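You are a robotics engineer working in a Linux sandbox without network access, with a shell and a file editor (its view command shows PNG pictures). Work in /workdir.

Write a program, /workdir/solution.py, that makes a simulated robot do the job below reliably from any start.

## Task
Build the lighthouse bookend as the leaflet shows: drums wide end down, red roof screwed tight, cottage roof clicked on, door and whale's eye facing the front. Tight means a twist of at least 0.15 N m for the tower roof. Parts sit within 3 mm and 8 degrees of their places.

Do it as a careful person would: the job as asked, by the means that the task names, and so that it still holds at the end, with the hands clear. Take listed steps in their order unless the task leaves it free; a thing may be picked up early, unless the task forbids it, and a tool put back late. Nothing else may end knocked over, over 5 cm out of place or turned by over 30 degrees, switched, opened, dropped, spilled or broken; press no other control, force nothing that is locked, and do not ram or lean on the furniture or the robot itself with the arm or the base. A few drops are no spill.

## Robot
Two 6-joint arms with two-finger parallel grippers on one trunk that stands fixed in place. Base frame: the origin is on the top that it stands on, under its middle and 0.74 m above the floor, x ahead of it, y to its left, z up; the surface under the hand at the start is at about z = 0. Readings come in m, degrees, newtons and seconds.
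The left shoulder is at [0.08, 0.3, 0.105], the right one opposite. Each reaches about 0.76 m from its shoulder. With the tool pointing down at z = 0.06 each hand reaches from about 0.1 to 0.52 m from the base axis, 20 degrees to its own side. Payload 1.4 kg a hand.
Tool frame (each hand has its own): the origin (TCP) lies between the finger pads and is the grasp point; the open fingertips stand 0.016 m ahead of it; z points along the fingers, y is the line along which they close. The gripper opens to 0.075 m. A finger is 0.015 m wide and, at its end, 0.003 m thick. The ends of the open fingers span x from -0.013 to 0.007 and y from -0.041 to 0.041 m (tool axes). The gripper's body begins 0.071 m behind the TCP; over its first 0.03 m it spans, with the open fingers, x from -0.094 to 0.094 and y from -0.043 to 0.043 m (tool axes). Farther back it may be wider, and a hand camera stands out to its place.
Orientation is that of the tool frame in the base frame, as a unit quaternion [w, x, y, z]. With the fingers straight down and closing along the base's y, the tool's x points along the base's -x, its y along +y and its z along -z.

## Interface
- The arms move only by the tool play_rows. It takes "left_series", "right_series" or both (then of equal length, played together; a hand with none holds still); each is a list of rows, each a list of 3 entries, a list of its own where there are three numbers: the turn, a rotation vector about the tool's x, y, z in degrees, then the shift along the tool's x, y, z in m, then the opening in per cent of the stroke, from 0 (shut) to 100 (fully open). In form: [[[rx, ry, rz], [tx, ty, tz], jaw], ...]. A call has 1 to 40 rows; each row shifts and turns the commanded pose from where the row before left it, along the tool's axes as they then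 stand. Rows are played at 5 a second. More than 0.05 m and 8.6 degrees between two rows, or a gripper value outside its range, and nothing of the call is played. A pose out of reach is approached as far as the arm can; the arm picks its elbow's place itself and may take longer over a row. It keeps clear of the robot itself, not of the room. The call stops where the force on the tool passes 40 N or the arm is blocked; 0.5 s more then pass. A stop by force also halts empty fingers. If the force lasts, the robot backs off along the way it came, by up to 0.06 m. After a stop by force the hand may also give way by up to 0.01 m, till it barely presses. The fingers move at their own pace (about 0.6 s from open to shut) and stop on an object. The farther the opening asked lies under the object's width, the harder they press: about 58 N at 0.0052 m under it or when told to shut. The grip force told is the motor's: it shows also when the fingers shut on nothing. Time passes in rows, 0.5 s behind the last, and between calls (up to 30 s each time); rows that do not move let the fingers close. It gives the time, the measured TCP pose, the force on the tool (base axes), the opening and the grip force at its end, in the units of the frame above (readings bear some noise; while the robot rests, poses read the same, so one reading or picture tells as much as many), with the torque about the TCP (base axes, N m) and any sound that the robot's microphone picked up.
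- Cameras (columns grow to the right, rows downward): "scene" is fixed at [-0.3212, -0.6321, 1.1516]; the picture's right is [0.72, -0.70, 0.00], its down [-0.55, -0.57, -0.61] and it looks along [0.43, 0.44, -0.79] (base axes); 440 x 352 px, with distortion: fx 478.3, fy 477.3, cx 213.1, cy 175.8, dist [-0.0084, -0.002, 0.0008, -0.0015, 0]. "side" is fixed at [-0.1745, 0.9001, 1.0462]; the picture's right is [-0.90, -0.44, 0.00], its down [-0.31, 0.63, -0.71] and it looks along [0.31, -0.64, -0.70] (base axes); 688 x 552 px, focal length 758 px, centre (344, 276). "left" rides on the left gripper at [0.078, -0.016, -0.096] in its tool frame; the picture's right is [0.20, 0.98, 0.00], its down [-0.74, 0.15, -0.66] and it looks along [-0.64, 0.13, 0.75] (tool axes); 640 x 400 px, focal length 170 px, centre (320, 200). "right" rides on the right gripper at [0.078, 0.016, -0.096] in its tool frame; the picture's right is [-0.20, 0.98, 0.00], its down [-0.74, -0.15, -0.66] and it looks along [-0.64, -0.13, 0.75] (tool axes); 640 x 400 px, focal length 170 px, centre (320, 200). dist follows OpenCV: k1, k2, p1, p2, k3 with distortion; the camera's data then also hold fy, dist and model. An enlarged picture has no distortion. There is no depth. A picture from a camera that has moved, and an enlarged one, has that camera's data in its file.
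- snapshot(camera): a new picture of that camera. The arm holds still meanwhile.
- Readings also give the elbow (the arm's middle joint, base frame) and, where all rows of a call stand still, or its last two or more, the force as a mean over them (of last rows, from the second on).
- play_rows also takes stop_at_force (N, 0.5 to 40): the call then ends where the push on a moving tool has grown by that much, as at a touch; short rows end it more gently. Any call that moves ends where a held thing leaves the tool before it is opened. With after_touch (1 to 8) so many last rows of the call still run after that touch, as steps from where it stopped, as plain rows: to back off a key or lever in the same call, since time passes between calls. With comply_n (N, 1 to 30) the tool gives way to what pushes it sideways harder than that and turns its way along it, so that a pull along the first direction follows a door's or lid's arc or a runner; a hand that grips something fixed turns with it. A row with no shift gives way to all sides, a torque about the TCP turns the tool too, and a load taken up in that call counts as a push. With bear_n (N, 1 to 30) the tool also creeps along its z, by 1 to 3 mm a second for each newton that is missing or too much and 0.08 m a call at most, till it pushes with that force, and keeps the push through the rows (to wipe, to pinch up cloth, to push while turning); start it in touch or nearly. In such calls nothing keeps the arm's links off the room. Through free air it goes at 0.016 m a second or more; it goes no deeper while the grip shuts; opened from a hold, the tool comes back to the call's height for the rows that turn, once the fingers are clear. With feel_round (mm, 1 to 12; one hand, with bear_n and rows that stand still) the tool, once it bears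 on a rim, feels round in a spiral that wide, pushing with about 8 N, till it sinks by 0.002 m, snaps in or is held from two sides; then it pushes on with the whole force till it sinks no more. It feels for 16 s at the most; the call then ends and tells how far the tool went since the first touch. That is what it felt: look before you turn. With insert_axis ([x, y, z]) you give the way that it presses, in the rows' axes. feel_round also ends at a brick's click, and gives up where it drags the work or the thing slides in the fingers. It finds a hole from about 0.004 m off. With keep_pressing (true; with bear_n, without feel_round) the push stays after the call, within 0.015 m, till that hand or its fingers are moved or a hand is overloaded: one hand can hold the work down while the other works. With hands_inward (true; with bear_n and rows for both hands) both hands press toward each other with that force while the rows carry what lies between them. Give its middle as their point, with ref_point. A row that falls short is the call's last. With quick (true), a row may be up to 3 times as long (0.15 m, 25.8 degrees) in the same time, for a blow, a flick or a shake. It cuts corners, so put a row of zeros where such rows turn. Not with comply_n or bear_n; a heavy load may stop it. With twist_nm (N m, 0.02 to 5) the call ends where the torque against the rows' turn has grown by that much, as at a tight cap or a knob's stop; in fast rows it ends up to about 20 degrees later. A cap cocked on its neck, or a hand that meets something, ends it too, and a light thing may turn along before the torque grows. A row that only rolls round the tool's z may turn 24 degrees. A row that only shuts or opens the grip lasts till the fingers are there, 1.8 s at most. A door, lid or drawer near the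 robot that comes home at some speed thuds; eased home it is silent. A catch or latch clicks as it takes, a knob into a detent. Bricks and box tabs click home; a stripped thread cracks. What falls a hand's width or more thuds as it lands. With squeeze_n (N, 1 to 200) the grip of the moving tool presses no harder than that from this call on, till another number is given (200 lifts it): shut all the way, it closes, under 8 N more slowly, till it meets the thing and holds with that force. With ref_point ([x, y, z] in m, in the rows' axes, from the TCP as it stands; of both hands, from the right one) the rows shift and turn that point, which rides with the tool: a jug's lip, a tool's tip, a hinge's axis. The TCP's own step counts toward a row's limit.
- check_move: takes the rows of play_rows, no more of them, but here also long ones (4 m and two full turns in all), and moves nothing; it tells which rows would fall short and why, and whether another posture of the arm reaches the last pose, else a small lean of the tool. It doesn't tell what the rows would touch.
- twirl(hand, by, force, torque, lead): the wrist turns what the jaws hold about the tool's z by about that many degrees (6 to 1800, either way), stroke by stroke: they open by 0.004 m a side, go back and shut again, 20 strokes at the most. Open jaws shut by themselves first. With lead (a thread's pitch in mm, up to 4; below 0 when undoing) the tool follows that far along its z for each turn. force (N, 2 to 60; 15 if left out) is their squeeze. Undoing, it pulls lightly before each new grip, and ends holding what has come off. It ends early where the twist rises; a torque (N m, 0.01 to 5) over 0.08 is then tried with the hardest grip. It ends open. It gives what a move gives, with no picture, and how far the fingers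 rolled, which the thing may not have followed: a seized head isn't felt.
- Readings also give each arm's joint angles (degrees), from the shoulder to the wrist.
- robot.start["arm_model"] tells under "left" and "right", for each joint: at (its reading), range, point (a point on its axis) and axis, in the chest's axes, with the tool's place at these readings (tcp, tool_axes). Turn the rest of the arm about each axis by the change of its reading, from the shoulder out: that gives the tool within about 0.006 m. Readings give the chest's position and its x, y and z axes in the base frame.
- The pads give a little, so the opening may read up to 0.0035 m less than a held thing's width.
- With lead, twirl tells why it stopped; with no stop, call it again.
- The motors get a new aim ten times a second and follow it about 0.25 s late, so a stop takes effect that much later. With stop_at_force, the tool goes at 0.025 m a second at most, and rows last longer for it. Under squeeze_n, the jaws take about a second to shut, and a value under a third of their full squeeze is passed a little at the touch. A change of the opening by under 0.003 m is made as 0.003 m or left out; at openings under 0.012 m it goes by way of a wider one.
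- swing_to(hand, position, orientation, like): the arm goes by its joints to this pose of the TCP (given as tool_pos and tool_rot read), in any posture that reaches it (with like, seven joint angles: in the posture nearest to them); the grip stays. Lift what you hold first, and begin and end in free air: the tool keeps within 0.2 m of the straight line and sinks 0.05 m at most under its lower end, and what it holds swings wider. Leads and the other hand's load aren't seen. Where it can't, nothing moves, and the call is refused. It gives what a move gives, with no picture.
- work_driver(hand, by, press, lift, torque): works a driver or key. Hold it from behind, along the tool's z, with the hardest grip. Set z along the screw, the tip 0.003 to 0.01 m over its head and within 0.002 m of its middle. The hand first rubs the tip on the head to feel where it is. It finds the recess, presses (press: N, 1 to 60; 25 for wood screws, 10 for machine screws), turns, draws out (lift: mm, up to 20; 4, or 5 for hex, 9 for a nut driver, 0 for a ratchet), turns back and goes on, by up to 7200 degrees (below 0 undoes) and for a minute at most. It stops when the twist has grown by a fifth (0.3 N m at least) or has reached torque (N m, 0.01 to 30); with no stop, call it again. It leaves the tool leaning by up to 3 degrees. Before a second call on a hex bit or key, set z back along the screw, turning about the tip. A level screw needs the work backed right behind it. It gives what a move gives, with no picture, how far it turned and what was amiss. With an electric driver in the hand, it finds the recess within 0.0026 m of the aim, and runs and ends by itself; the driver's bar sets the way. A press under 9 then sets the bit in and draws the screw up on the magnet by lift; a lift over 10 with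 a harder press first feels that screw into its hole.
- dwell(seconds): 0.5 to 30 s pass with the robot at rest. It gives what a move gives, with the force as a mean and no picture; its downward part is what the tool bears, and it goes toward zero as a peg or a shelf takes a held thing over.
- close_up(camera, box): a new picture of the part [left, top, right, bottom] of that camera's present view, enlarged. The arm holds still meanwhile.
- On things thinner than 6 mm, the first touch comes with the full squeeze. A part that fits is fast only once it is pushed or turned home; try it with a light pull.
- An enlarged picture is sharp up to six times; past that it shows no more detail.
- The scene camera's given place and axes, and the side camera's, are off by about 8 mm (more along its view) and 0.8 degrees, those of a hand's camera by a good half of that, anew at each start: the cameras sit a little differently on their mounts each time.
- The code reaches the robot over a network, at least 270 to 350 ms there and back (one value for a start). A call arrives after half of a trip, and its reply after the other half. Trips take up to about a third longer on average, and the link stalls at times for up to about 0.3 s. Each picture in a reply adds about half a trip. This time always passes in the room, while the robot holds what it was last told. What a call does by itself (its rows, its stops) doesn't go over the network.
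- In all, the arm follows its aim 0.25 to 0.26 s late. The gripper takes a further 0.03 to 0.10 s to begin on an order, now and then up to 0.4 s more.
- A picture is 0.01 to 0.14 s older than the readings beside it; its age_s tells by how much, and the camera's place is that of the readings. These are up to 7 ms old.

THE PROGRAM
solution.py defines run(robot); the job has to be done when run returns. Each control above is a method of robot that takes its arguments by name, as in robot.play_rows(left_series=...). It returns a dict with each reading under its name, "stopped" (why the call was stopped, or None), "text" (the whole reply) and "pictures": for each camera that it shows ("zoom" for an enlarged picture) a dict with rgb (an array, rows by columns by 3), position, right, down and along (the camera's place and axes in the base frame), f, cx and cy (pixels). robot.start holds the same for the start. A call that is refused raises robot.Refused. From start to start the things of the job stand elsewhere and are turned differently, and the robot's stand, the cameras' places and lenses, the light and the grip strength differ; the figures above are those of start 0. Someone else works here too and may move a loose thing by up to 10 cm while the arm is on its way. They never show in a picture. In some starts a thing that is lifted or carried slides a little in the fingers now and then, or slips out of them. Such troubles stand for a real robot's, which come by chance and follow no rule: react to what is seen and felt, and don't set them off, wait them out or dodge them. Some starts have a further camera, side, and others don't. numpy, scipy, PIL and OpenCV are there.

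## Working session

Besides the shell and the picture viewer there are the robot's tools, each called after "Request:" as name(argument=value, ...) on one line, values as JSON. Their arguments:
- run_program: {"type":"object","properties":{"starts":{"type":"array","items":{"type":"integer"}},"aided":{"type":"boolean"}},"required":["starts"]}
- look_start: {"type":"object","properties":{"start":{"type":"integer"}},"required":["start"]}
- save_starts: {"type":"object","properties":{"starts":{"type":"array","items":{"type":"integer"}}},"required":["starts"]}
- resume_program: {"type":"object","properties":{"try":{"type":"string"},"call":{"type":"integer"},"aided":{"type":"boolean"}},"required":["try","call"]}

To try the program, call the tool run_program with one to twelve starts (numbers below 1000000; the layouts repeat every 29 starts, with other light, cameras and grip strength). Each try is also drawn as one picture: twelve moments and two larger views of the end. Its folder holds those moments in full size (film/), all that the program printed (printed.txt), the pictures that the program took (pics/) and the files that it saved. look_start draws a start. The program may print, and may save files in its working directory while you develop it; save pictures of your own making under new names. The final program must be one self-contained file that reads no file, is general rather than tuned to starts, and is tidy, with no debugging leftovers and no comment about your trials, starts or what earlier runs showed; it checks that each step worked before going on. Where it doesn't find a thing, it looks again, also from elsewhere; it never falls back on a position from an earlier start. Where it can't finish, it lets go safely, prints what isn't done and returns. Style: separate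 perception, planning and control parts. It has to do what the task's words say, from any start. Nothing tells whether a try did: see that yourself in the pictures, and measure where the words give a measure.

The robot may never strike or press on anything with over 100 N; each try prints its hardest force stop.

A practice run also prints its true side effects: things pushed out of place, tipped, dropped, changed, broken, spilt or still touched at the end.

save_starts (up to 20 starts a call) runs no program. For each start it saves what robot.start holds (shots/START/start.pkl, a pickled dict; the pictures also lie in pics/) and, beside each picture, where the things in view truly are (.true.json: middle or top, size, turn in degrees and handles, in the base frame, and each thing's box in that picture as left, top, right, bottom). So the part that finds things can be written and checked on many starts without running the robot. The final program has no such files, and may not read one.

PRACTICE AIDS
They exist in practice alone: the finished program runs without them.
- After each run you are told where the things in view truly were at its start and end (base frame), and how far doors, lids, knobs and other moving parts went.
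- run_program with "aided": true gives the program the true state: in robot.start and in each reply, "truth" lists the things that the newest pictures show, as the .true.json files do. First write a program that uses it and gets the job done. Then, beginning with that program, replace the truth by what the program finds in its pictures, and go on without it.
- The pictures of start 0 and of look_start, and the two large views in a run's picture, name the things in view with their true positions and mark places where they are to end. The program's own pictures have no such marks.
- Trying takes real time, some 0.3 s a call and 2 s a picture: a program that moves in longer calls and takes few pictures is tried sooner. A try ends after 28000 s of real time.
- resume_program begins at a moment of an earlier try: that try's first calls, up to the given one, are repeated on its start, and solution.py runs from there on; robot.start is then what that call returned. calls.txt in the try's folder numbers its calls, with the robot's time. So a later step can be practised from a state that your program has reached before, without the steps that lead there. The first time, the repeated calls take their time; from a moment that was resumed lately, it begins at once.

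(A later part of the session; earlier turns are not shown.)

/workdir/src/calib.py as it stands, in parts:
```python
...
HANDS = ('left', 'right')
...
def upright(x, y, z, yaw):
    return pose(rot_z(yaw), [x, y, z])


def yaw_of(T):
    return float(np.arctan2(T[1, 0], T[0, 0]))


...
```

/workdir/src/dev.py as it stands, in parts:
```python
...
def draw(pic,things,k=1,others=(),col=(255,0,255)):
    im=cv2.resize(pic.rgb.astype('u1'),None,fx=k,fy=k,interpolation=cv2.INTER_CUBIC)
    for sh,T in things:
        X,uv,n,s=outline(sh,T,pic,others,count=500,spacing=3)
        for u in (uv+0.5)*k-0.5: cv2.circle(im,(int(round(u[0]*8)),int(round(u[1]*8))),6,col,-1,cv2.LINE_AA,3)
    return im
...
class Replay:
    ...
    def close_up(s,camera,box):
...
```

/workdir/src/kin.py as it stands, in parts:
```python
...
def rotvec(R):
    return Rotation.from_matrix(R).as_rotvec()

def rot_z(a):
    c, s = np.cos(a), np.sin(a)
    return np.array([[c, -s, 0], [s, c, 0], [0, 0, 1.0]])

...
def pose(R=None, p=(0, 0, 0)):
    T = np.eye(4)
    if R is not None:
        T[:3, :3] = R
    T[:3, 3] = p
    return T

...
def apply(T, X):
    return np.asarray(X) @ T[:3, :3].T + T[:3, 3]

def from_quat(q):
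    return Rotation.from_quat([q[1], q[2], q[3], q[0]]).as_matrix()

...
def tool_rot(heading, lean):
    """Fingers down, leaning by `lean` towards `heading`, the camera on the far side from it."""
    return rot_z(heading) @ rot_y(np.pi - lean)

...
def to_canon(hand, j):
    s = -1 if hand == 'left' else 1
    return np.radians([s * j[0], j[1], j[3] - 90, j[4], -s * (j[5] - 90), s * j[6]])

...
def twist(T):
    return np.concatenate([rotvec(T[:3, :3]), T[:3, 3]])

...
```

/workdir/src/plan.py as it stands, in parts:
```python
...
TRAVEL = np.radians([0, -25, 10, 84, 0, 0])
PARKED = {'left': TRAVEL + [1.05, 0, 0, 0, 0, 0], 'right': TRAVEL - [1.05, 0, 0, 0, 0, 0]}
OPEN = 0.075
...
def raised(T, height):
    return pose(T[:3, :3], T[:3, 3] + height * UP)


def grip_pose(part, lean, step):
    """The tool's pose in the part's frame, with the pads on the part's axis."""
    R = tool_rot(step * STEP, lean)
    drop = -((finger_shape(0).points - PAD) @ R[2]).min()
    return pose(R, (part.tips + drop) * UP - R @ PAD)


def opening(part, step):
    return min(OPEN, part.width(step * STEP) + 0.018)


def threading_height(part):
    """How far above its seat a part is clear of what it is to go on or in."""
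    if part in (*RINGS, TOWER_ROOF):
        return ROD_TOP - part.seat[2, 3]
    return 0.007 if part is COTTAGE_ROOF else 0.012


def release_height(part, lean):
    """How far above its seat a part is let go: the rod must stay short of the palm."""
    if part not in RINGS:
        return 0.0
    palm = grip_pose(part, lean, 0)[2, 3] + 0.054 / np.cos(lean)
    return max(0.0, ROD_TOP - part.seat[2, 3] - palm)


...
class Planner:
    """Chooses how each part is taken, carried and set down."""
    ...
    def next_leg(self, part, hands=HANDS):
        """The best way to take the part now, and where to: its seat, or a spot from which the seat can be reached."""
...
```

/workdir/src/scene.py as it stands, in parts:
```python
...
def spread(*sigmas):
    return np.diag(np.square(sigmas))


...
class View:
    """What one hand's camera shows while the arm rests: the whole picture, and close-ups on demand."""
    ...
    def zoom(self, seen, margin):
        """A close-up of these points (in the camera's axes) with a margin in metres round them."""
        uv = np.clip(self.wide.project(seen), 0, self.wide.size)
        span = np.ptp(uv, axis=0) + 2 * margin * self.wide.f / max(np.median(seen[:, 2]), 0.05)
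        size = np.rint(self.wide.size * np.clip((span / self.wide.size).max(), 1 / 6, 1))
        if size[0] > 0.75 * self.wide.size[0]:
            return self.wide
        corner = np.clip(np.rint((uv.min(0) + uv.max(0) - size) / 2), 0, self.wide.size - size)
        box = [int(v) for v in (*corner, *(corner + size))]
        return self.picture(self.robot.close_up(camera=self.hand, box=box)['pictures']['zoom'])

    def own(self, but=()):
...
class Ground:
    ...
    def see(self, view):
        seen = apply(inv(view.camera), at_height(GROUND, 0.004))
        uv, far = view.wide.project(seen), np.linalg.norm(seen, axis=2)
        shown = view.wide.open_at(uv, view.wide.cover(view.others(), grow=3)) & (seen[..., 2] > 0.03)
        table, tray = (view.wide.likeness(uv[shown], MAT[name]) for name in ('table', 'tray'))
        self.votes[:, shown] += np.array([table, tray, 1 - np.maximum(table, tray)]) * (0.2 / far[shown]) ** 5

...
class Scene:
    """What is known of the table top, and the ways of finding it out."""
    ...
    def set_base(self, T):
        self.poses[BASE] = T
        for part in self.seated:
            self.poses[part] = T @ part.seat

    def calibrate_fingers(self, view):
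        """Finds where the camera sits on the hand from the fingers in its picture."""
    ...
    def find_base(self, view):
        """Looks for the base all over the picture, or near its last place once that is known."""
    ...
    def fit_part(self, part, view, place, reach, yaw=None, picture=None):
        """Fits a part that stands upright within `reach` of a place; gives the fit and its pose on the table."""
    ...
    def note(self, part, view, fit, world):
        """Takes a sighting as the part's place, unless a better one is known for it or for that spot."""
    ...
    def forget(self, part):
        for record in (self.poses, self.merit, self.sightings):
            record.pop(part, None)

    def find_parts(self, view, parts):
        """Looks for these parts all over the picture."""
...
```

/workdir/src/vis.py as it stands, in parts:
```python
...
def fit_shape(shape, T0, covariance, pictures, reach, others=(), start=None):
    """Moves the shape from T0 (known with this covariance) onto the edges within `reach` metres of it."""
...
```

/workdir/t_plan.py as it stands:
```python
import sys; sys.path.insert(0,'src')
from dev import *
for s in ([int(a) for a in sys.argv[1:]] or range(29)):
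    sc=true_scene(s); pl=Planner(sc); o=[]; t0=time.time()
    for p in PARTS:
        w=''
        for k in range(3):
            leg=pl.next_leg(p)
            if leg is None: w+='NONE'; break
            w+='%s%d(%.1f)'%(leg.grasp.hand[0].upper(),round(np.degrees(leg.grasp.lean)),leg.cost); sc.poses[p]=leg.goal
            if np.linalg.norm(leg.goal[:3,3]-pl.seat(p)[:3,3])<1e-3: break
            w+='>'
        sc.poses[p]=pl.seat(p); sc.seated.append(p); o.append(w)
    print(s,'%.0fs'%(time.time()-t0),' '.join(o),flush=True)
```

```bash
cd /workdir
cat > src/log.py <<'E'
import numpy as np, cv2, time, pickle
np.set_printoptions(precision=2,suppress=True,linewidth=220)
class L: robot=None; n=0; t=0.0; truth={}; calls=0; text=''
def log(*a):
    with open('log.txt','a') as f: print('%4d %6.1f'%(L.calls,L.t),*[('%.2f'%x if isinstance(x,float) else x) for x in a],file=f)
def mm(T):
    from kin import twist
    d=twist(T); return '[%s deg | %s mm]'%(' '.join('%.1f'%v for v in np.degrees(d[:3])),' '.join('%.1f'%v for v in d[3:]*1e3))
def keep(name,pic,things,others=()):
    from dev import draw
    L.n+=1; cv2.imwrite('d%03d_%s.jpg'%(L.n,name.replace(' ','_')),draw(pic,things,1,others)[...,::-1],[1,88])
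class Spy:
    def __init__(s,robot): s.r=robot; s.start=robot.start; s.Refused=robot.Refused; L.truth={x['name']:x for x in robot.start.get('truth',[])}
    def __getattr__(s,n):
        def f(**k):
            r=getattr(s.r,n)(**k); L.calls+=1; L.t=r.get('t',L.t); L.text=r.get('text','')
            for x in r.get('truth',[]) or []: L.truth[x['name']]=x
            return r
        return f
E
cat > src/arm.py <<'E'
from plan import *
from log import *  # DEV


def between(A, B, share):
    return pose(A[:3, :3] @ rot(share * rotvec(A[:3, :3].T @ B[:3, :3])), A[:3, 3] + share * (B[:3, 3] - A[:3, 3]))


class Setback(Exception):
    """A step did not work out and has to be planned anew."""


class Arm:
    """One arm. Its methods take true poses and joint angles; the calibration turns them into the robot's readings."""

    def __init__(self, robot, hand, scene):
        self.robot, self.hand, self.scene = robot, hand, scene
        self.reply = robot.start
        self.command = self.reading
        self.jaw = 100.0

    def read(self, name):
        return self.reply[f'{self.hand}_{name}']

    @property
    def reading(self):
        return pose(from_quat(self.read('tool_rot')), self.read('tool_pos'))

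    @property
    def gap(self):
        return self.read('gripper_width')

    @property
    def offsets(self):
        return self.scene.calibration.offsets(self.hand)

    def joints_at(self, reading):
        q = ik(self.hand, reading)
        return (to_canon(self.hand, self.read('joint angles')) if q is None else q) + self.offsets

    @property
    def joints(self):
        return self.joints_at(self.reading)

    @property
    def tool(self):
        return fk(self.hand, self.joints)

    @property
    def aim(self):
        """The true pose that the arm is told to hold."""
        return fk(self.hand, self.joints_at(self.command))

    def view(self):
        return View(self.robot, self.hand, self.gap, self.scene)

    def rows(self, path):
        poses = [self.command] + [fk(self.hand, q - self.offsets) for q in path]
        steps = [twist(inv(A) @ B) for A, B in zip(poses, poses[1:])]
        return [[np.degrees(step[:3]).tolist(), step[3:].tolist(), self.jaw] for step in steps], poses[-1]

    def play(self, path, **options):
        """Plays one row for each posture of the path. Tells whether all were played."""
        for first in range(0, len(path), 40):
            rows, self.command = self.rows(path[first:first + 40])
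            self.reply = self.robot.play_rows(**{f'{self.hand}_series': rows}, **options)
            cut = self.reply['stopped'] or any('out of reach' in key for key in self.reply)
            if cut: log('   stop', self.reply['stopped'], [(k, self.reply[k]) for k in self.reply if 'out of reach' in k])  # DEV
            if cut or 'bear_n' in options:
                self.command = self.reading
            if cut:
                return False
        return True

    def travel(self, route):
        """Goes through these postures, starting and ending gently."""
        route = np.array([self.joints_at(self.command), *route])
        fine = np.vstack([np.linspace(a, b, 30, endpoint=False) for a, b in zip(route, route[1:])] + [route[-1]])
        poses = [fk(self.hand, q) for q in fine]
        steps = np.array([twist(inv(A) @ B) for A, B in zip(poses, poses[1:])]).reshape(-1, 2, 3)
        run = np.append(0, np.cumsum((np.linalg.norm(steps, axis=2) / [0.13, 0.04]).max(1) + 1e-9))
        pace = np.concatenate([[0.3, 0.65], np.ones(int(max(run[-1] - 1.2, 0))), [0.65, 0.35, 0.15, 0.05]])
        at = np.cumsum(pace) / pace.sum() * run[-1]
        path = np.array([np.interp(at, run, joint) for joint in fine.T]).T
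        if not self.play(list(path)):
            raise Setback('the arm did not get through')

    def line(self, goal, step=0.012, rest=0, **options):
        """Goes straight to a pose, by `step` metres a row, and stands still for `rest` rows."""
        start = self.aim
        change = twist(inv(start) @ goal)
        count = int(max(np.linalg.norm(change[:3]) / min(0.12, 8 * step), np.linalg.norm(change[3:]) / step)) + 1
        path = [ik(self.hand, between(start, goal, k / count)) for k in range(1, count + 1)]
        if any(q is None for q in path):
            raise Setback('a pose is out of reach')
        return self.play(path + path[-1:] * rest, **options)

    def settle(self, goal, tolerance=0.0005):
        """Goes to a pose nearby, and makes up for what the soft joints leave short."""
        self.line(goal, 0.006, rest=1)
        for _ in range(3):
            log('   settle', mm(inv(goal) @ self.tool))  # DEV
            if np.linalg.norm(goal[:2, 3] - self.tool[:2, 3]) < tolerance:
                break
            self.line(pose(self.aim[:3, :3], self.aim[:3, 3] + 0.7 * (goal[:3, 3] - self.tool[:3, 3])), rest=1)

    def grip(self, gap, **options):
        self.jaw = float(np.clip(100 * gap / OPEN, 0, 100))
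        self.reply = self.robot.play_rows(**{f'{self.hand}_series': [[[0, 0, 0], [0, 0, 0], self.jaw]]}, **options)

    def press(self, force, rows=5, **options):
        """Bears straight down with this force."""
        down = (-self.tool[2, :3]).tolist()
        return self.play([self.joints_at(self.command)] * rows, bear_n=force, insert_axis=down, **options)
E
cat > src/job.py <<'E'
from arm import *

SURVEY = [(55, 0), (0, 0), (-50, 0), (-35, -90), (35, 90), (0, 0), (55, 0)]


class Job:
    def __init__(self, robot):
        self.scene = Scene()
        self.planner = Planner(self.scene)
        self.arms = {hand: Arm(robot, hand, self.scene) for hand in HANDS}

    def go(self, arm, goal, but=()):
        """Takes the hand to a posture by a clear route; the other arm makes room first."""
        for other in self.arms.values():
            if other is not arm and np.abs(other.joints - PARKED[other.hand]).max() > 0.2:
                other.travel(self.planner.route(other.hand, other.joints, PARKED[other.hand], other.gap)[1:])
        arm.travel(self.planner.route(arm.hand, arm.joints, goal, arm.gap, but)[1:])

    def survey(self):
        scene = self.scene
        for arm in self.arms.values():
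            heading = arm.joints[0]
            arm.line(pose(tool_rot(heading, 0.5), arm.tool[:3, 3] + rot_z(heading) @ [-0.03, 0, 0.12]), 0.02)
            arm.travel([PARKED[arm.hand]])
        for arm, side in zip(self.arms.values(), (1, -1)):
            fingers = False
            for azimuth, roll in SURVEY:
                arm.travel([TRAVEL + side * np.radians([azimuth, 0, 0, 0, 0, roll])])
                view = arm.view()
                fingers = fingers or scene.calibrate_fingers(view)
                fit = scene.find_base(view)
                log('survey', arm.hand, azimuth, roll, fingers, fit and fit.quality, np.degrees(arm.offsets))  # DEV
                if arm.hand in scene.calibrated:
                    scene.find_parts(view, PARTS)
                    scene.ground.see(view)
        log('found', [(p.name, round(scene.merit.get(p, 0), 2)) for p in PARTS])  # DEV

    def look_at_part(self, arm, part, reach):
        scene, view = self.scene, arm.view()
        P = scene.poses[part]
        fit, world = scene.fit_part(part, view, P[:3, 3], reach, yaw_of(P) if reach < 0.01 else None)
        log('  look', part.name, fit.quality, mm(inv(P) @ world))  # DEV
        keep('look ' + part.name, view.last, [(part.shape, fit.T), (view.fingers, view.tool)])  # DEV
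        if fit.quality < 0.5:
            raise Setback(f'the {part.name} is not where it was')
        scene.forget(part)
        scene.note(part, view, fit, world)
        return view

    def look_in_hand(self, view, part):
        scene = self.scene
        T = view.tool @ scene.held[view.hand][1]
        picture = view.zoom(apply(T, part.shape.points), 0.012)
        others = view.others(but=[part])
        fit = fit_shape(part.shape, T, spread(0.05, 0.05, 0.05 if part.turns else 0.001, 0.004, 0.004, 0.004), [picture], 0.004, others)
        log('  in hand', fit.quality, fit.found, fit.colour, mm(inv(T) @ fit.T))  # DEV
        keep('held ' + part.name, picture, [(part.shape, fit.T), (view.fingers, view.tool)])  # DEV
        if fit.quality > 0.45:
            scene.held[view.hand] = (part, inv(view.tool) @ fit.T)
        return fit

    def pick(self, part):
        scene, planner = self.scene, self.planner
        leg = planner.next_leg(part)
        arm = self.arms[leg.grasp.hand]
        log('PICK', part.name, leg.grasp.hand, round(np.degrees(leg.grasp.lean)), leg.grasp.step, leg.cost)  # DEV
        grip = grip_pose(part, *leg.grasp[1:])
        arm.jaw = 100 * opening(part, leg.grasp.step) / OPEN
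        self.go(arm, ik(arm.hand, raised(scene.poses[part] @ grip, 0.05)))
        yaw = yaw_of(scene.poses[part])
        self.look_at_part(arm, part, 0.035)
        if not part.turns:
            scene.poses[part] = upright(*scene.poses[part][:3, 3], yaw)
        arm.line(raised(scene.poses[part] @ grip, part.height - part.tips + 0.006), rest=1)
        self.look_at_part(arm, part, 0.006)
        if not part.turns:
            scene.poses[part] = upright(*scene.poses[part][:3, 3], yaw)
        goal = scene.poses[part] @ grip
        arm.line(raised(goal, part.height - part.tips + 0.003))
        arm.line(goal, 0.005, rest=1)
        log('  at part', mm(inv(goal) @ arm.tool), np.array(arm.read('ft_force')))  # DEV
        arm.grip(0, squeeze_n=25)
        log('  gripped', arm.gap * 1e3, arm.read('gripper_force'), mm(inv(goal) @ arm.tool))  # DEV
        scene.held[arm.hand] = (part, inv(arm.tool) @ scene.poses[part])
        scene.forget(part)
        arm.line(raised(goal, 0.05), 0.008)
        self.look_in_hand(arm.view(), part)
        return arm, leg

    def aim_at_seat(self, arm, part, turn, height):
        """Looks at part and base in one picture. Gives the tool's pose that seats the part, and how far off it is."""
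        scene, view = self.scene, arm.view()
        self.look_in_hand(view, part)
        fit = scene.find_base(view)
        if fit is None:
            keep('nobase', view.wide, [(BASE.shape, inv(view.camera) @ scene.poses[BASE])])  # DEV
            raise Setback('the base is not in sight')
        keep('base', view.wide, [(BASE.shape, fit.T)], view.others(but=[BASE]))  # DEV
        seat = view.camera @ fit.T @ part.seat
        held = scene.held[arm.hand][1]
        now = view.camera @ view.tool @ held
        if not part.turns:
            turn = yaw_of(inv(seat) @ now)
        miss = inv(raised(seat, height) @ pose(rot_z(turn))) @ now
        log('  aim', fit.quality, mm(miss))  # DEV
        return seat @ pose(rot_z(turn)) @ inv(held), miss

    def put(self, arm, part, leg):
        scene = self.scene
        turn = yaw_of(inv(self.planner.seat(part)) @ leg.goal)
        top = threading_height(part)
        self.go(arm, ik(arm.hand, raised(leg.goal @ inv(scene.held[arm.hand][1]), top + 0.015)))
        goal, miss = self.aim_at_seat(arm, part, turn, top + 0.015)
        for _ in range(3):
            arm.settle(raised(goal, top + 0.005))
            goal, miss = self.aim_at_seat(arm, part, turn, top + 0.005)
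            if np.linalg.norm(miss[:2, 3]) < 0.0007:
                break
        shift = goal[:3, 3] + (top + 0.005) * UP - arm.tool[:3, 3]
        aim = pose(arm.aim[:3, :3], arm.aim[:3, 3] + shift - (top + 0.005) * UP)
        low = release_height(part, leg.grasp.lean)
        for h in sorted({max(low, top - 0.002), max(low, top - 0.006), max(low, top - 0.012), low}, reverse=True):
            ok = arm.line(raised(aim, h), 0.002 if h > top - 0.013 else 0.005, rest=2)
            log('  down', ok, h * 1e3, (arm.tool[:3, 3] - raised(goal, h)[:3, 3]) * 1e3, np.array(arm.read('ft_force')), L.text[L.text.find('sound'):][:60])  # DEV
            if arm.tool[2, 3] - raised(goal, h)[2, 3] > 0.003:
                arm.press(8, feel_round=4)
                log('  felt', (arm.tool[:3, 3] - goal[:3, 3]) * 1e3, L.text[:500])  # DEV
                break
        self.aim_at_seat(arm, part, turn, low)
        if part is COTTAGE_ROOF:
            arm.press(25, rows=10)
            log('  pressed', (arm.tool[:3, 3] - goal[:3, 3]) * 1e3, L.text)  # DEV
        if part is TOWER_ROOF:
            return
        arm.grip(opening(part, leg.grasp.step) - 0.008)
        log('  opened', [k for k in arm.reply if 'sound' in k or 'hear' in k])  # DEV
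        del scene.held[arm.hand]
        scene.seated.append(part)
        scene.set_base(scene.poses[BASE])
        arm.line(raised(arm.aim, top + 0.015 - low), 0.01)

    def run(self):
        self.survey()
        for part in PARTS:
            arm, leg = self.pick(part)
            self.put(arm, part, leg)


def run(robot):
    robot = Spy(robot)  # DEV
    try:
        Job(robot).run()
    except Setback as why:
        print(why)
E
python - <<'E'
s=open('/workdir/src/scene.py').read()
s=s.replace('''        if size[0] > 0.75 * self.wide.size[0]:
            return self.wide
''','''        self.last = self.wide  # DEV
        if size[0] > 0.75 * self.wide.size[0]:
            return self.wide
''').replace('''        return self.picture(self.robot.close_up(camera=self.hand, box=box)['pictures']['zoom'])
''','''        picture = self.picture(self.robot.close_up(camera=self.hand, box=box)['pictures']['zoom'])
        self.last = picture  # DEV
        return picture
''')
open('/workdir/src/scene.py','w').write(s)
E
cat > solution.py <<'E'
import sys; sys.path.insert(0,'/workdir/src')
from job import *
E
python -c "import solution"
```

```text
(no output)
```

Request:
run_program(starts=[12,23], aided=true)

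```text
start 12: the program ran to its end; ended at 88 s after 59 calls; force stops 0; side effects: none; picture: runs/012_start12/film.png
truly, at the start (base frame, m): bookend base middle [0.358, 0.242, 0.083], turned 98.0 degrees; rock disc middle [0.21, 0.163, 0.007], turned -69.0 degrees; large red drum middle [0.272, 0.601, 0.018], turned -91.0 degrees; large white drum middle [0.252, 0.523, 0.018], turned 146.0 degrees; small red drum middle [0.268, 0.441, 0.016], turned -117.0 degrees; small white drum middle [0.182, 0.602, 0.016], turned -91.0 degrees; gallery disc middle [0.192, 0.437, 0.012], turned 49.0 degrees; lantern drum middle [0.361, 0.472, 0.016], turned -91.0 degrees; toy cottage middle [0.27, -0.001, 0.023], turned 123.0 degrees; toy whale middle [0.232, -0.124, 0.027], turned -99.0 degrees; tower roof middle [0.362, 0.558, 0.022], turned -91.0 degrees; cottage roof middle [0.359, -0.025, 0.017], turned -99.0 degrees; tower tray middle [0.272, 0.516, 0.006], turned -91.0 degrees; island tray middle [0.32, -0.079, 0.01], turned -99.0 degrees
truly, at the end (base frame, m): bookend base middle [0.358, 0.242, 0.083], turned 98.0 degrees; rock disc middle [0.21, 0.163, 0.007], turned -69.0 degrees; large red drum middle [0.272, 0.601, 0.018], turned -91.0 degrees; large white drum middle [0.252, 0.523, 0.018], turned 146.0 degrees; small red drum middle [0.268, 0.441, 0.016], turned -117.0 degrees; small white drum middle [0.182, 0.602, 0.016], turned -91.0 degrees; gallery disc middle [0.192, 0.437, 0.012], turned 49.0 degrees; lantern drum middle [0.361, 0.472, 0.016], turned -91.0 degrees; toy cottage middle [0.27, -0.001, 0.023], turned 123.0 degrees; toy whale middle [0.232, -0.124, 0.027], turned -99.0 degrees; tower roof middle [0.362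, 0.558, 0.022], turned -91.0 degrees; cottage roof middle [0.359, -0.025, 0.017], turned -99.0 degrees; island tray middle [0.32, -0.079, 0.01], turned -99.0 degrees
the whale is not where it was

start 23: the program ran to its end; ended at 172 s after 113 calls; force stops 0; side effects: bookend base is still touched; bookend cottage is still touched; picture: runs/012_start23/film.png
truly, at the start (base frame, m): bookend base middle [0.318, 0.007, 0.083], turned -4.0 degrees; rock disc middle [0.135, 0.151, 0.007], turned 65.0 degrees; large red drum middle [0.328, 0.435, 0.018], turned -91.0 degrees; large white drum middle [0.314, 0.36, 0.018], turned -125.0 degrees; small red drum middle [0.325, 0.265, 0.016], turned -91.0 degrees; small white drum middle [0.259, 0.431, 0.016], turned 9.0 degrees; gallery disc middle [0.211, 0.368, 0.012], turned 25.0 degrees; lantern drum middle [0.406, 0.303, 0.016], turned -168.0 degrees; toy cottage middle [0.228, -0.2, 0.023], turned 86.0 degrees; toy whale middle [0.234, -0.309, 0.027], turned -92.0 degrees; tower roof middle [0.404, 0.397, 0.022], turned -10.0 degrees; cottage roof middle [0.349, -0.196, 0.017], turned -92.0 degrees; tower tray middle [0.326, 0.35, 0.006], turned -91.0 degrees; island tray middle [0.317, -0.255, 0.01], turned -92.0 degrees; lighthouse bookend leaflet middle [0.608, 0.036, 0.133], turned -90.0 degrees
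truly, at the end (base frame, m): bookend base middle [0.322, 0.022, 0.083], turned -4.0 degrees; rock disc middle [0.135, 0.151, 0.007], turned 65.0 degrees; large red drum middle [0.328, 0.435, 0.018], turned -91.0 degrees; large white drum middle [0.314, 0.36, 0.018], turned -125.0 degrees; small red drum middle [0.325, 0.265, 0.016], turned -91.0 degrees; small white drum middle [0.259, 0.431, 0.016], turned 9.0 degrees; gallery disc middle [0.211, 0.368, 0.012], turned 25.0 degrees; lantern drum middle [0.406, 0.303, 0.016], turned -168.0 degrees; toy cottage middle [0.376, 0.007, 0.048], turned -3.0 degrees; toy whale middle [0.358, -0.019, 0.039], turned -5.0 degrees; tower roof middle [0.404, 0.397, 0.022], turned -10.0 degrees; cottage roof middle [0.349, -0.196, 0.017], turned -92.0 degrees; lighthouse bookend leaflet middle [0.608, 0.036, 0.133], turned -90.0 degrees; island tray middle [0.317, -0.255, 0.01], turned -92.0 degrees; tower tray middle [0.326, 0.35, 0.006], turned -91.0 degrees
the base is not in sight
```

```bash
cd /workdir/runs; cat 012_start12/log.txt | cut -c1-250; cat 012_start23/log.txt | cut -c1-700; ls 012_start23; cat ../mont.py
```

```text
   7   12.8 survey left 55 0 True None [0. 0. 0. 0. 0. 0.]
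   9   17.6 survey left 0 0 True 0.92 [-0.01 -0.02 -0.   -0.18  1.55  0.79]
  27   30.8 survey left -50 0 True 0.99 [-0.01  0.   -0.39  0.43  2.02  0.62]
  31   37.0 survey left -35 -90 True 0.92 [-0.01 -0.02 -0.36  0.4   1.99  0.69]
  36   44.0 survey left 35 90 True 0.99 [-0.01  0.06 -0.51  0.53  1.84  0.82]
  39   48.4 survey left 0 0 True 0.92 [-0.01  0.06 -0.46  0.48  1.87  0.81]
  41   52.2 survey left 55 0 True 0.94 [-0.01  0.05 -0.46  0.5   1.85  0.79]
  44   54.8 survey right 55 0 True None [0. 0. 0. 0. 0. 0.]
  46   59.1 survey right 0 0 True None [0. 0. 0. 0. 0. 0.]
  48   62.6 survey right -50 0 True None [0. 0. 0. 0. 0. 0.]
  50   67.5 survey right -35 -90 True None [0. 0. 0. 0. 0. 0.]
  52   72.8 survey right 35 90 True None [0. 0. 0. 0. 0. 0.]
  54   76.5 survey right 0 0 True None [0. 0. 0. 0. 0. 0.]
  56   80.2 survey right 55 0 True None [0. 0. 0. 0. 0. 0.]
  56   80.2 found [('whale', np.float64(0.7)), ('cottage', np.float64(0.71)), ('cottage roof', np.float64(0.67)), ('rock disc', np.float64(0.72)), ('large red drum', np.float64(0.59)), ('large white drum', np.float64(0.58)), ('small red drum', np.flo
  56   80.2 PICK whale left 15 0 1.57
  59   87.1   look whale 0.43 [0.1 -0.2 -9.5 deg | -7.2 4.1 7.8 mm]
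   7   13.2 survey left 55 0 True None [0. 0. 0. 0. 0. 0.]
   9   17.8 survey left 0 0 True None [0. 0. 0. 0. 0. 0.]
  11   21.5 survey left -50 0 True 0.96 [-0.01 -0.09 -0.14 -0.35  1.06  0.55]
  29   35.8 survey left -35 -90 True 0.87 [-0.01  0.05 -0.42 -0.03  1.25  0.92]
  36   43.8 survey left 35 90 True 0.87 [-0.01  0.09 -0.48  0.02  1.32  0.62]
  41   49.3 survey left 0 0 True 0.95 [-0.01  0.1  -0.42 -0.2   1.14  0.81]
  43   53.1 survey left 55 0 True None [-0.01  0.1  -0.42 -0.2   1.14  0.81]
  46   55.8 survey right 55 0 True None [0. 0. 0. 0. 0. 0.]
  48   60.1 survey right 0 0 True 0.98 [-0.66  0.48  0.52  1.36  0.68  0.12]
  50   64.0 survey right -50 0 True 0.63 [-0.58  0.66  0.5   1.1   0.74  0.05]
  52   69.0 survey right -35 -90 True 0.87 [-0.7   0.52  0.19  1.88  0.52 -0.04]
  54   74.5 survey right 35 90 True 0.89 [-0.64  0.5   0.1   2.07  0.49  0.17]
  56   78.5 survey right 0 0 True 0.98 [-0.73  0.58  0.06  2.04  0.56  0.07]
  58   82.4 survey right 55 0 True None [-0.73  0.58  0.06  2.04  0.56  0.07]
  58   82.4 found [('whale', np.float64(0.54)), ('cottage', np.float64(0.66)), ('cottage roof', np.float64(0.5)), ('rock disc', np.float64(0.74)), ('large red drum', np.float64(0.62)), ('large white drum', np.float64(0.56)), ('small red drum', np.float64(0.64)), ('small white drum', np.float64(0.58)), ('gallery disc', np.float64(0.6)), ('lantern drum', np.float64(0.47)), ('tower roof', np.float64(0.68))]
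  58   82.4 PICK whale right 5 0 1.46
  61   85.9   look whale 0.94 [-0.6 -0.2 0.4 deg | -6.7 -6.4 5.1 mm]
  64   88.5   look whale 0.91 [-0.6 0.0 -0.1 deg | -0.2 -0.4 0.3 mm]
  66   92.6   at part [-0.1 0.3 -0.1 deg | -0.2 0.2 -1.3 mm] [-0.5 -0.1  1.6]
  67   94.6   gripped 11.60 23.20 [0.0 0.2 -0.1 deg | -0.5 -0.2 0.1 mm]
  70   96.8   in hand 0.91 0.91 0.76 [-0.4 0.3 -0.2 deg | 0.2 -0.4 -0.1 mm]
  73  101.8   in hand 0.92 0.92 0.70 [-0.1 0.3 -0.0 deg | -0.3 -0.0 0.2 mm]
  73  101.8   aim 0.60 [0.1 1.0 -0.1 deg | 6.7 -0.9 -2.9 mm]
  74  104.6    settle [0.1 0.7 -0.3 deg | 1.1 -0.0 2.3 mm]
  75  105.9    settle [0.0 0.6 -0.3 deg | 1.1 -0.7 1.1 mm]
  76  107.1    settle [0.0 0.6 -0.3 deg | 1.1 -0.7 1.1 mm]
  79  108.5   in hand 0.95 0.95 0.70 [-0.1 0.2 -0.0 deg | 0.1 -0.0 -0.1 mm]
  79  108.5   aim 0.59 [-0.3 0.3 -0.1 deg | -3.3 0.2 1.0 mm]
  80  111.3    settle [0.1 0.1 -0.2 deg | 1.4 -0.3 0.5 mm]
  81  112.6    settle [-0.0 0.1 -0.2 deg | 1.0 0.0 -0.4 mm]
  82  113.8    settle [0.0 -0.0 -0.0 deg | 0.3 0.6 -0.7 mm]
  85  115.1   in hand 0.91 0.91 0.70 [0.1 0.0 -0.0 deg | -0.0 0.1 0.0 mm]
  85  115.1   aim 0.59 [-0.5 -0.3 0.0 deg | -13.0 2.2 1.8 mm]
  86  117.8    settle [0.1 -0.3 0.0 deg | 2.7 -0.4 -0.7 mm]
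  87  119.0    settle [0.1 -0.3 0.0 deg | 0.8 0.6 0.2 mm]
  88  120.3    settle [0.1 -0.3 0.0 deg | -0.4 0.8 -0.2 mm]
  91  121.5   in hand 0.65 0.65 0.71 [-1.0 1.1 -0.3 deg | 0.6 -0.8 -0.1 mm]
  91  121.5   aim 0.96 [-1.1 0.9 -0.4 deg | 11.8 -0.3 0.2 mm]
  92  125.3   down True 10.00 [5.08 0.04 2.66] [2.  1.5 2.3] ]
  93  127.0   down True 6.00 [4.98 0.04 6.44] [2.1 1.  4.8] ]
  94  144.4   felt [ 6.41 -1.41 10.59] t: 144.4
left_tool_pos: [0.163, 0.4386, 0.2246]
left_tool_rot: [0.162, -0.458, 0.871, 0.074]
left_ft_force: [1.1, -0.6, 0.8]
left_mean force: [0.94, -0.05, 0.94]
left_torque: [0.02, 0.0, -0.01]
left_gripper_width: 0.075
left_gripper_force: 0.1
left_joint angles: [-54.4, -25.1, 0.0, 100.2, 84.4, 89.3, 1.2]
left_elbow: [0.0069, 0.2251, 0.3442]
right_tool_pos: [0.3602, -0.0247, 0.0602]
right_tool_rot: [0.08, 0.027, 0.996, 0.035]
right_ft_force: [-5.2, -4.2, 7.7]
right_mean force: [-0.65, -1.25, 9.8
  96  144.4   in hand 0.95 0.95 0.73 [0.8 -1.2 0.2 deg | -0.6 0.7 0.3 mm]
  96  144.4   aim 0.97 [1.8 -1.4 0.3 deg | 5.9 0.4 12.6 mm]
  97  147.5   opened []
  98  148.9 PICK cottage right 20 0 0.83
 101  153.7   look cottage 0.91 [0.4 -1.5 0.8 deg | 6.9 3.6 2.8 mm]
 104  156.2   look cottage 0.93 [0.3 -1.6 -0.1 deg | 0.8 1.0 -0.1 mm]
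 106  160.5   at part [-0.7 1.6 1.3 deg | 3.2 2.9 7.4 mm] [-1.3 -1.   8.9]
 107  162.6   gripped 31.80 21.90 [-0.1 1.4 0.8 deg | 1.9 0.3 8.2 mm]
 110  164.8   in hand 0.87 0.87 0.84 [0.4 -0.8 -1.0 deg | -0.1 0.6 0.6 mm]
 113  171.1   in hand 0.83 0.83 0.82 [-0.3 0.4 0.1 deg | -0.1 -0.4 0.0 mm]
calls.txt
d001_look_whale.jpg
d002_look_whale.jpg
d003_held_whale.jpg
d004_held_whale.jpg
d005_base.jpg
d006_held_whale.jpg
d007_base.jpg
d008_held_whale.jpg
d009_base.jpg
d010_held_whale.jpg
d011_base.jpg
d012_held_whale.jpg
d013_base.jpg
d014_look_cottage.jpg
d015_look_cottage.jpg
d016_held_cottage.jpg
d017_held_cottage.jpg
d018_nobase.jpg
film
film.png
log.txt
pics
printed.txt
solution.py
import sys,glob
from PIL import Image, ImageDraw
def mont(files,out,cols=3,w=640,h=None):
    ims=[Image.open(f).convert('RGB') for f in files]
    h=h or int(w*ims[0].size[1]/ims[0].size[0])
    rows=(len(ims)+cols-1)//cols
    W=Image.new('RGB',(cols*w,rows*h))
    for i,(im,f) in enumerate(zip(ims,files)):
        s=min(w/im.size[0],h/im.size[1])
        im=im.resize((int(im.size[0]*s),int(im.size[1]*s)),Image.LANCZOS)
        ImageDraw.Draw(im).text((3,3),f.split('/')[-1][:-4],fill=(255,0,255))
        W.paste(im,((i%cols)*w,(i//cols)*h))
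    W.save(out)
if __name__=='__main__':
    mont(sys.argv[4:],sys.argv[1],int(sys.argv[2]),int(sys.argv[3]))
```

```bash
cd /workdir; python mont.py tmp/o.png 3 640 runs/012_start12/d001*.jpg runs/012_start23/d00{1,4,5,9}*.jpg runs/012_start23/d01{1,3,5,8}*.jpg; ls runs/012_start12/pics | tail -22 | tr '\n' ' '
```

```text
049_left.json 049_left.png 051_right.json 051_right.png 052_zoom.json 052_zoom.png 055_right.json 055_right.png 057_right.json 057_right.png 060_right.json 060_right.png 063_right.json 063_right.png 065_right.json 065_right.png 068_right.json 068_right.png 071_left.json 071_left.png 072_zoom.json 072_zoom.png 
```

View /workdir/tmp/o.png

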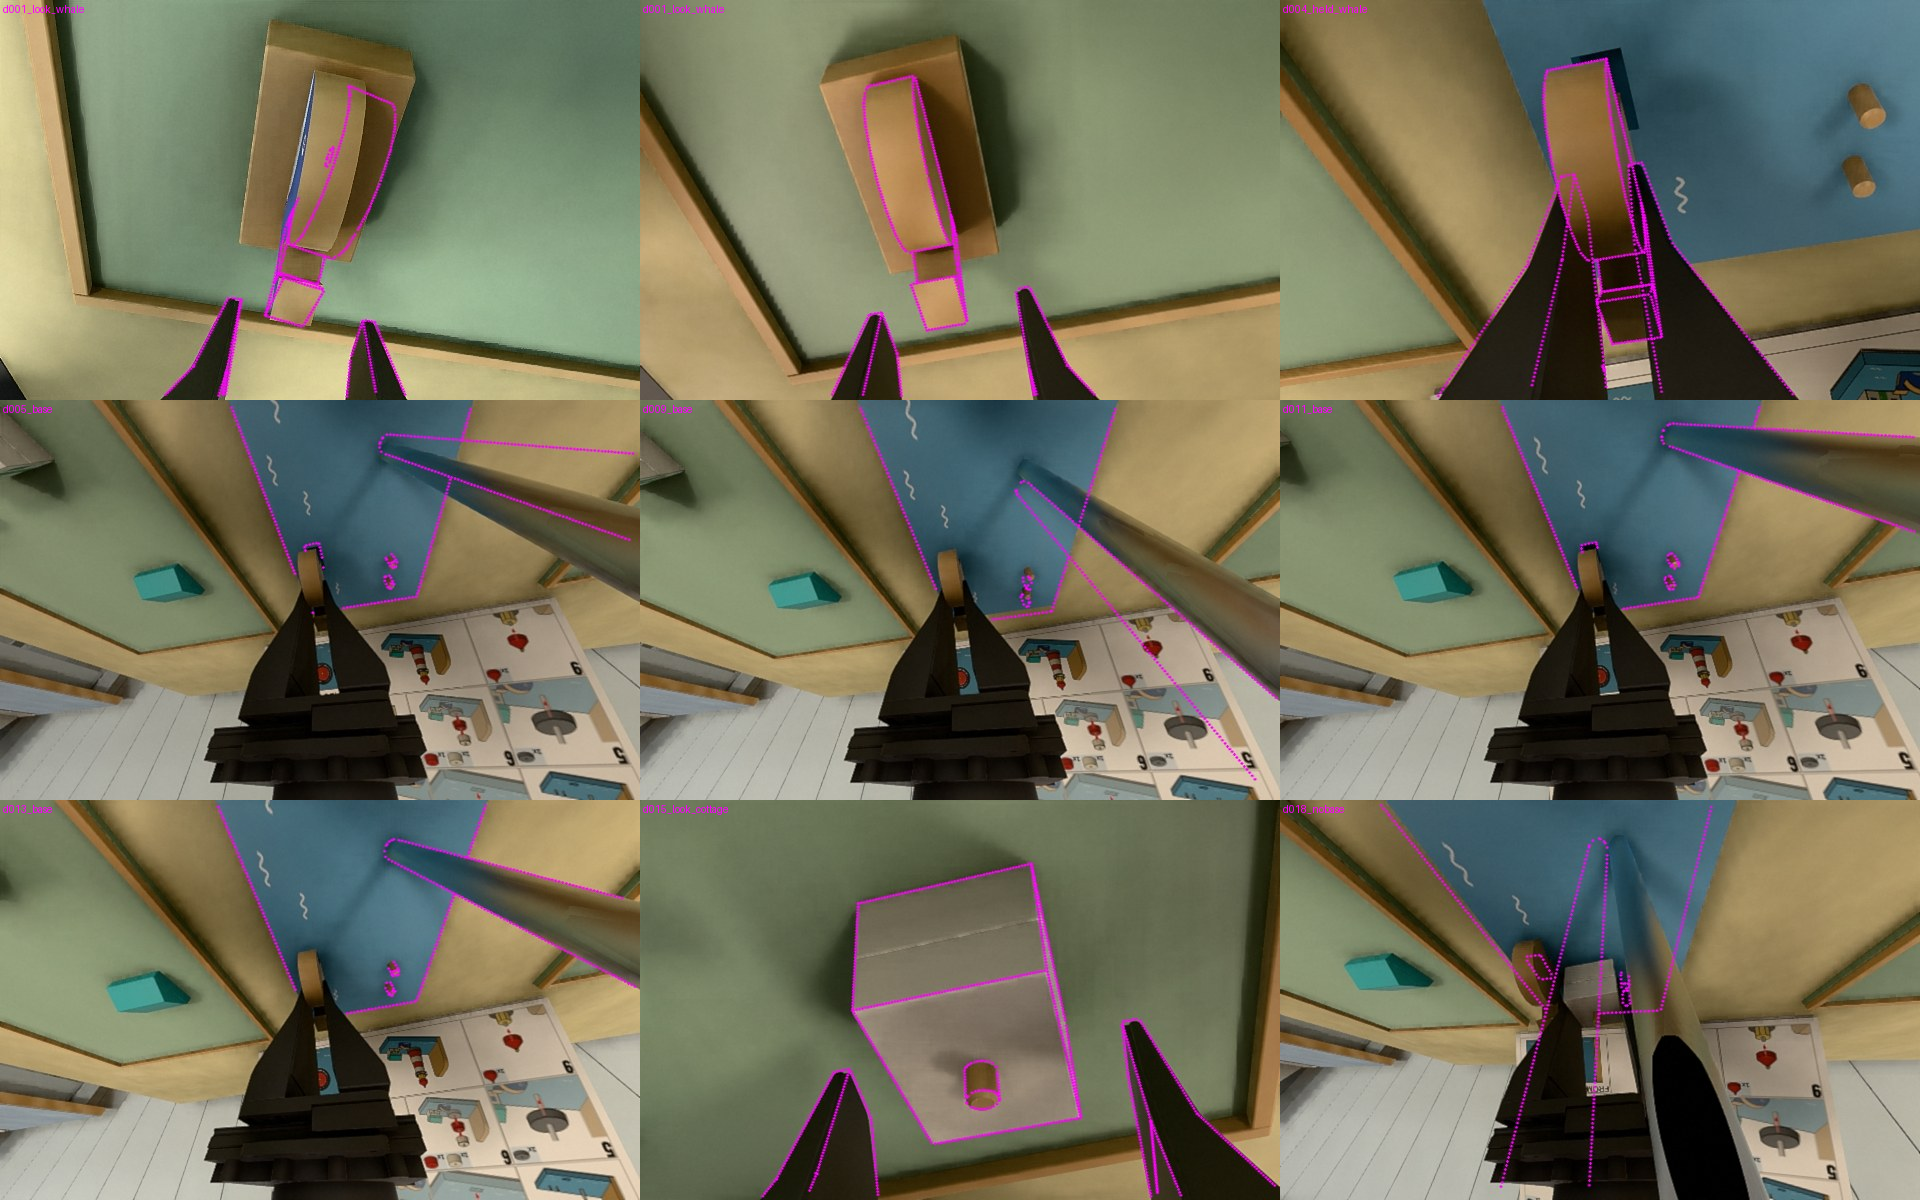

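```bash
cd /workdir; df -h . | tail -1; du -sh runs; ls runs/012_start23/pics | head -8; cat runs/012_start23/pics/00[1-9]*left.json | head -40; tail -22 runs/012_start23/calls.txt | cut -c1-200
```

```text
/dev/vda        252G  2.8G   79G   4% /
1.1G	runs
000_left.json
000_left.png
000_right.json
000_right.png
000_scene.json
000_scene.png
000_side.json
000_side.png
{"position": [0.1101, 0.3459, 0.2862], "right": [-0.911, 0.406, -0.0725], "down": [0.1343, 0.4586, 0.8784], "along": [0.3899, 0.7905, -0.4723], "f": 169.5, "cx": 320.0, "cy": 200.0, "age_s": 0.095}92 125.3 s play_rows
93 127.0 s play_rows
94 144.4 s play_rows
95 144.7 s snapshot
96 145.1 s close_up
97 147.5 s play_rows
98 148.9 s play_rows
99 153.7 s play_rows
100 154.0 s snapshot
101 154.5 s close_up
102 156.2 s play_rows
103 156.6 s snapshot
104 157.0 s close_up
105 158.3 s play_rows
106 160.5 s play_rows
107 162.6 s play_rows
108 164.8 s play_rows
109 165.1 s snapshot
110 165.6 s close_up
111 171.1 s play_rows
112 171.4 s snapshot
113 171.9 s close_up
```

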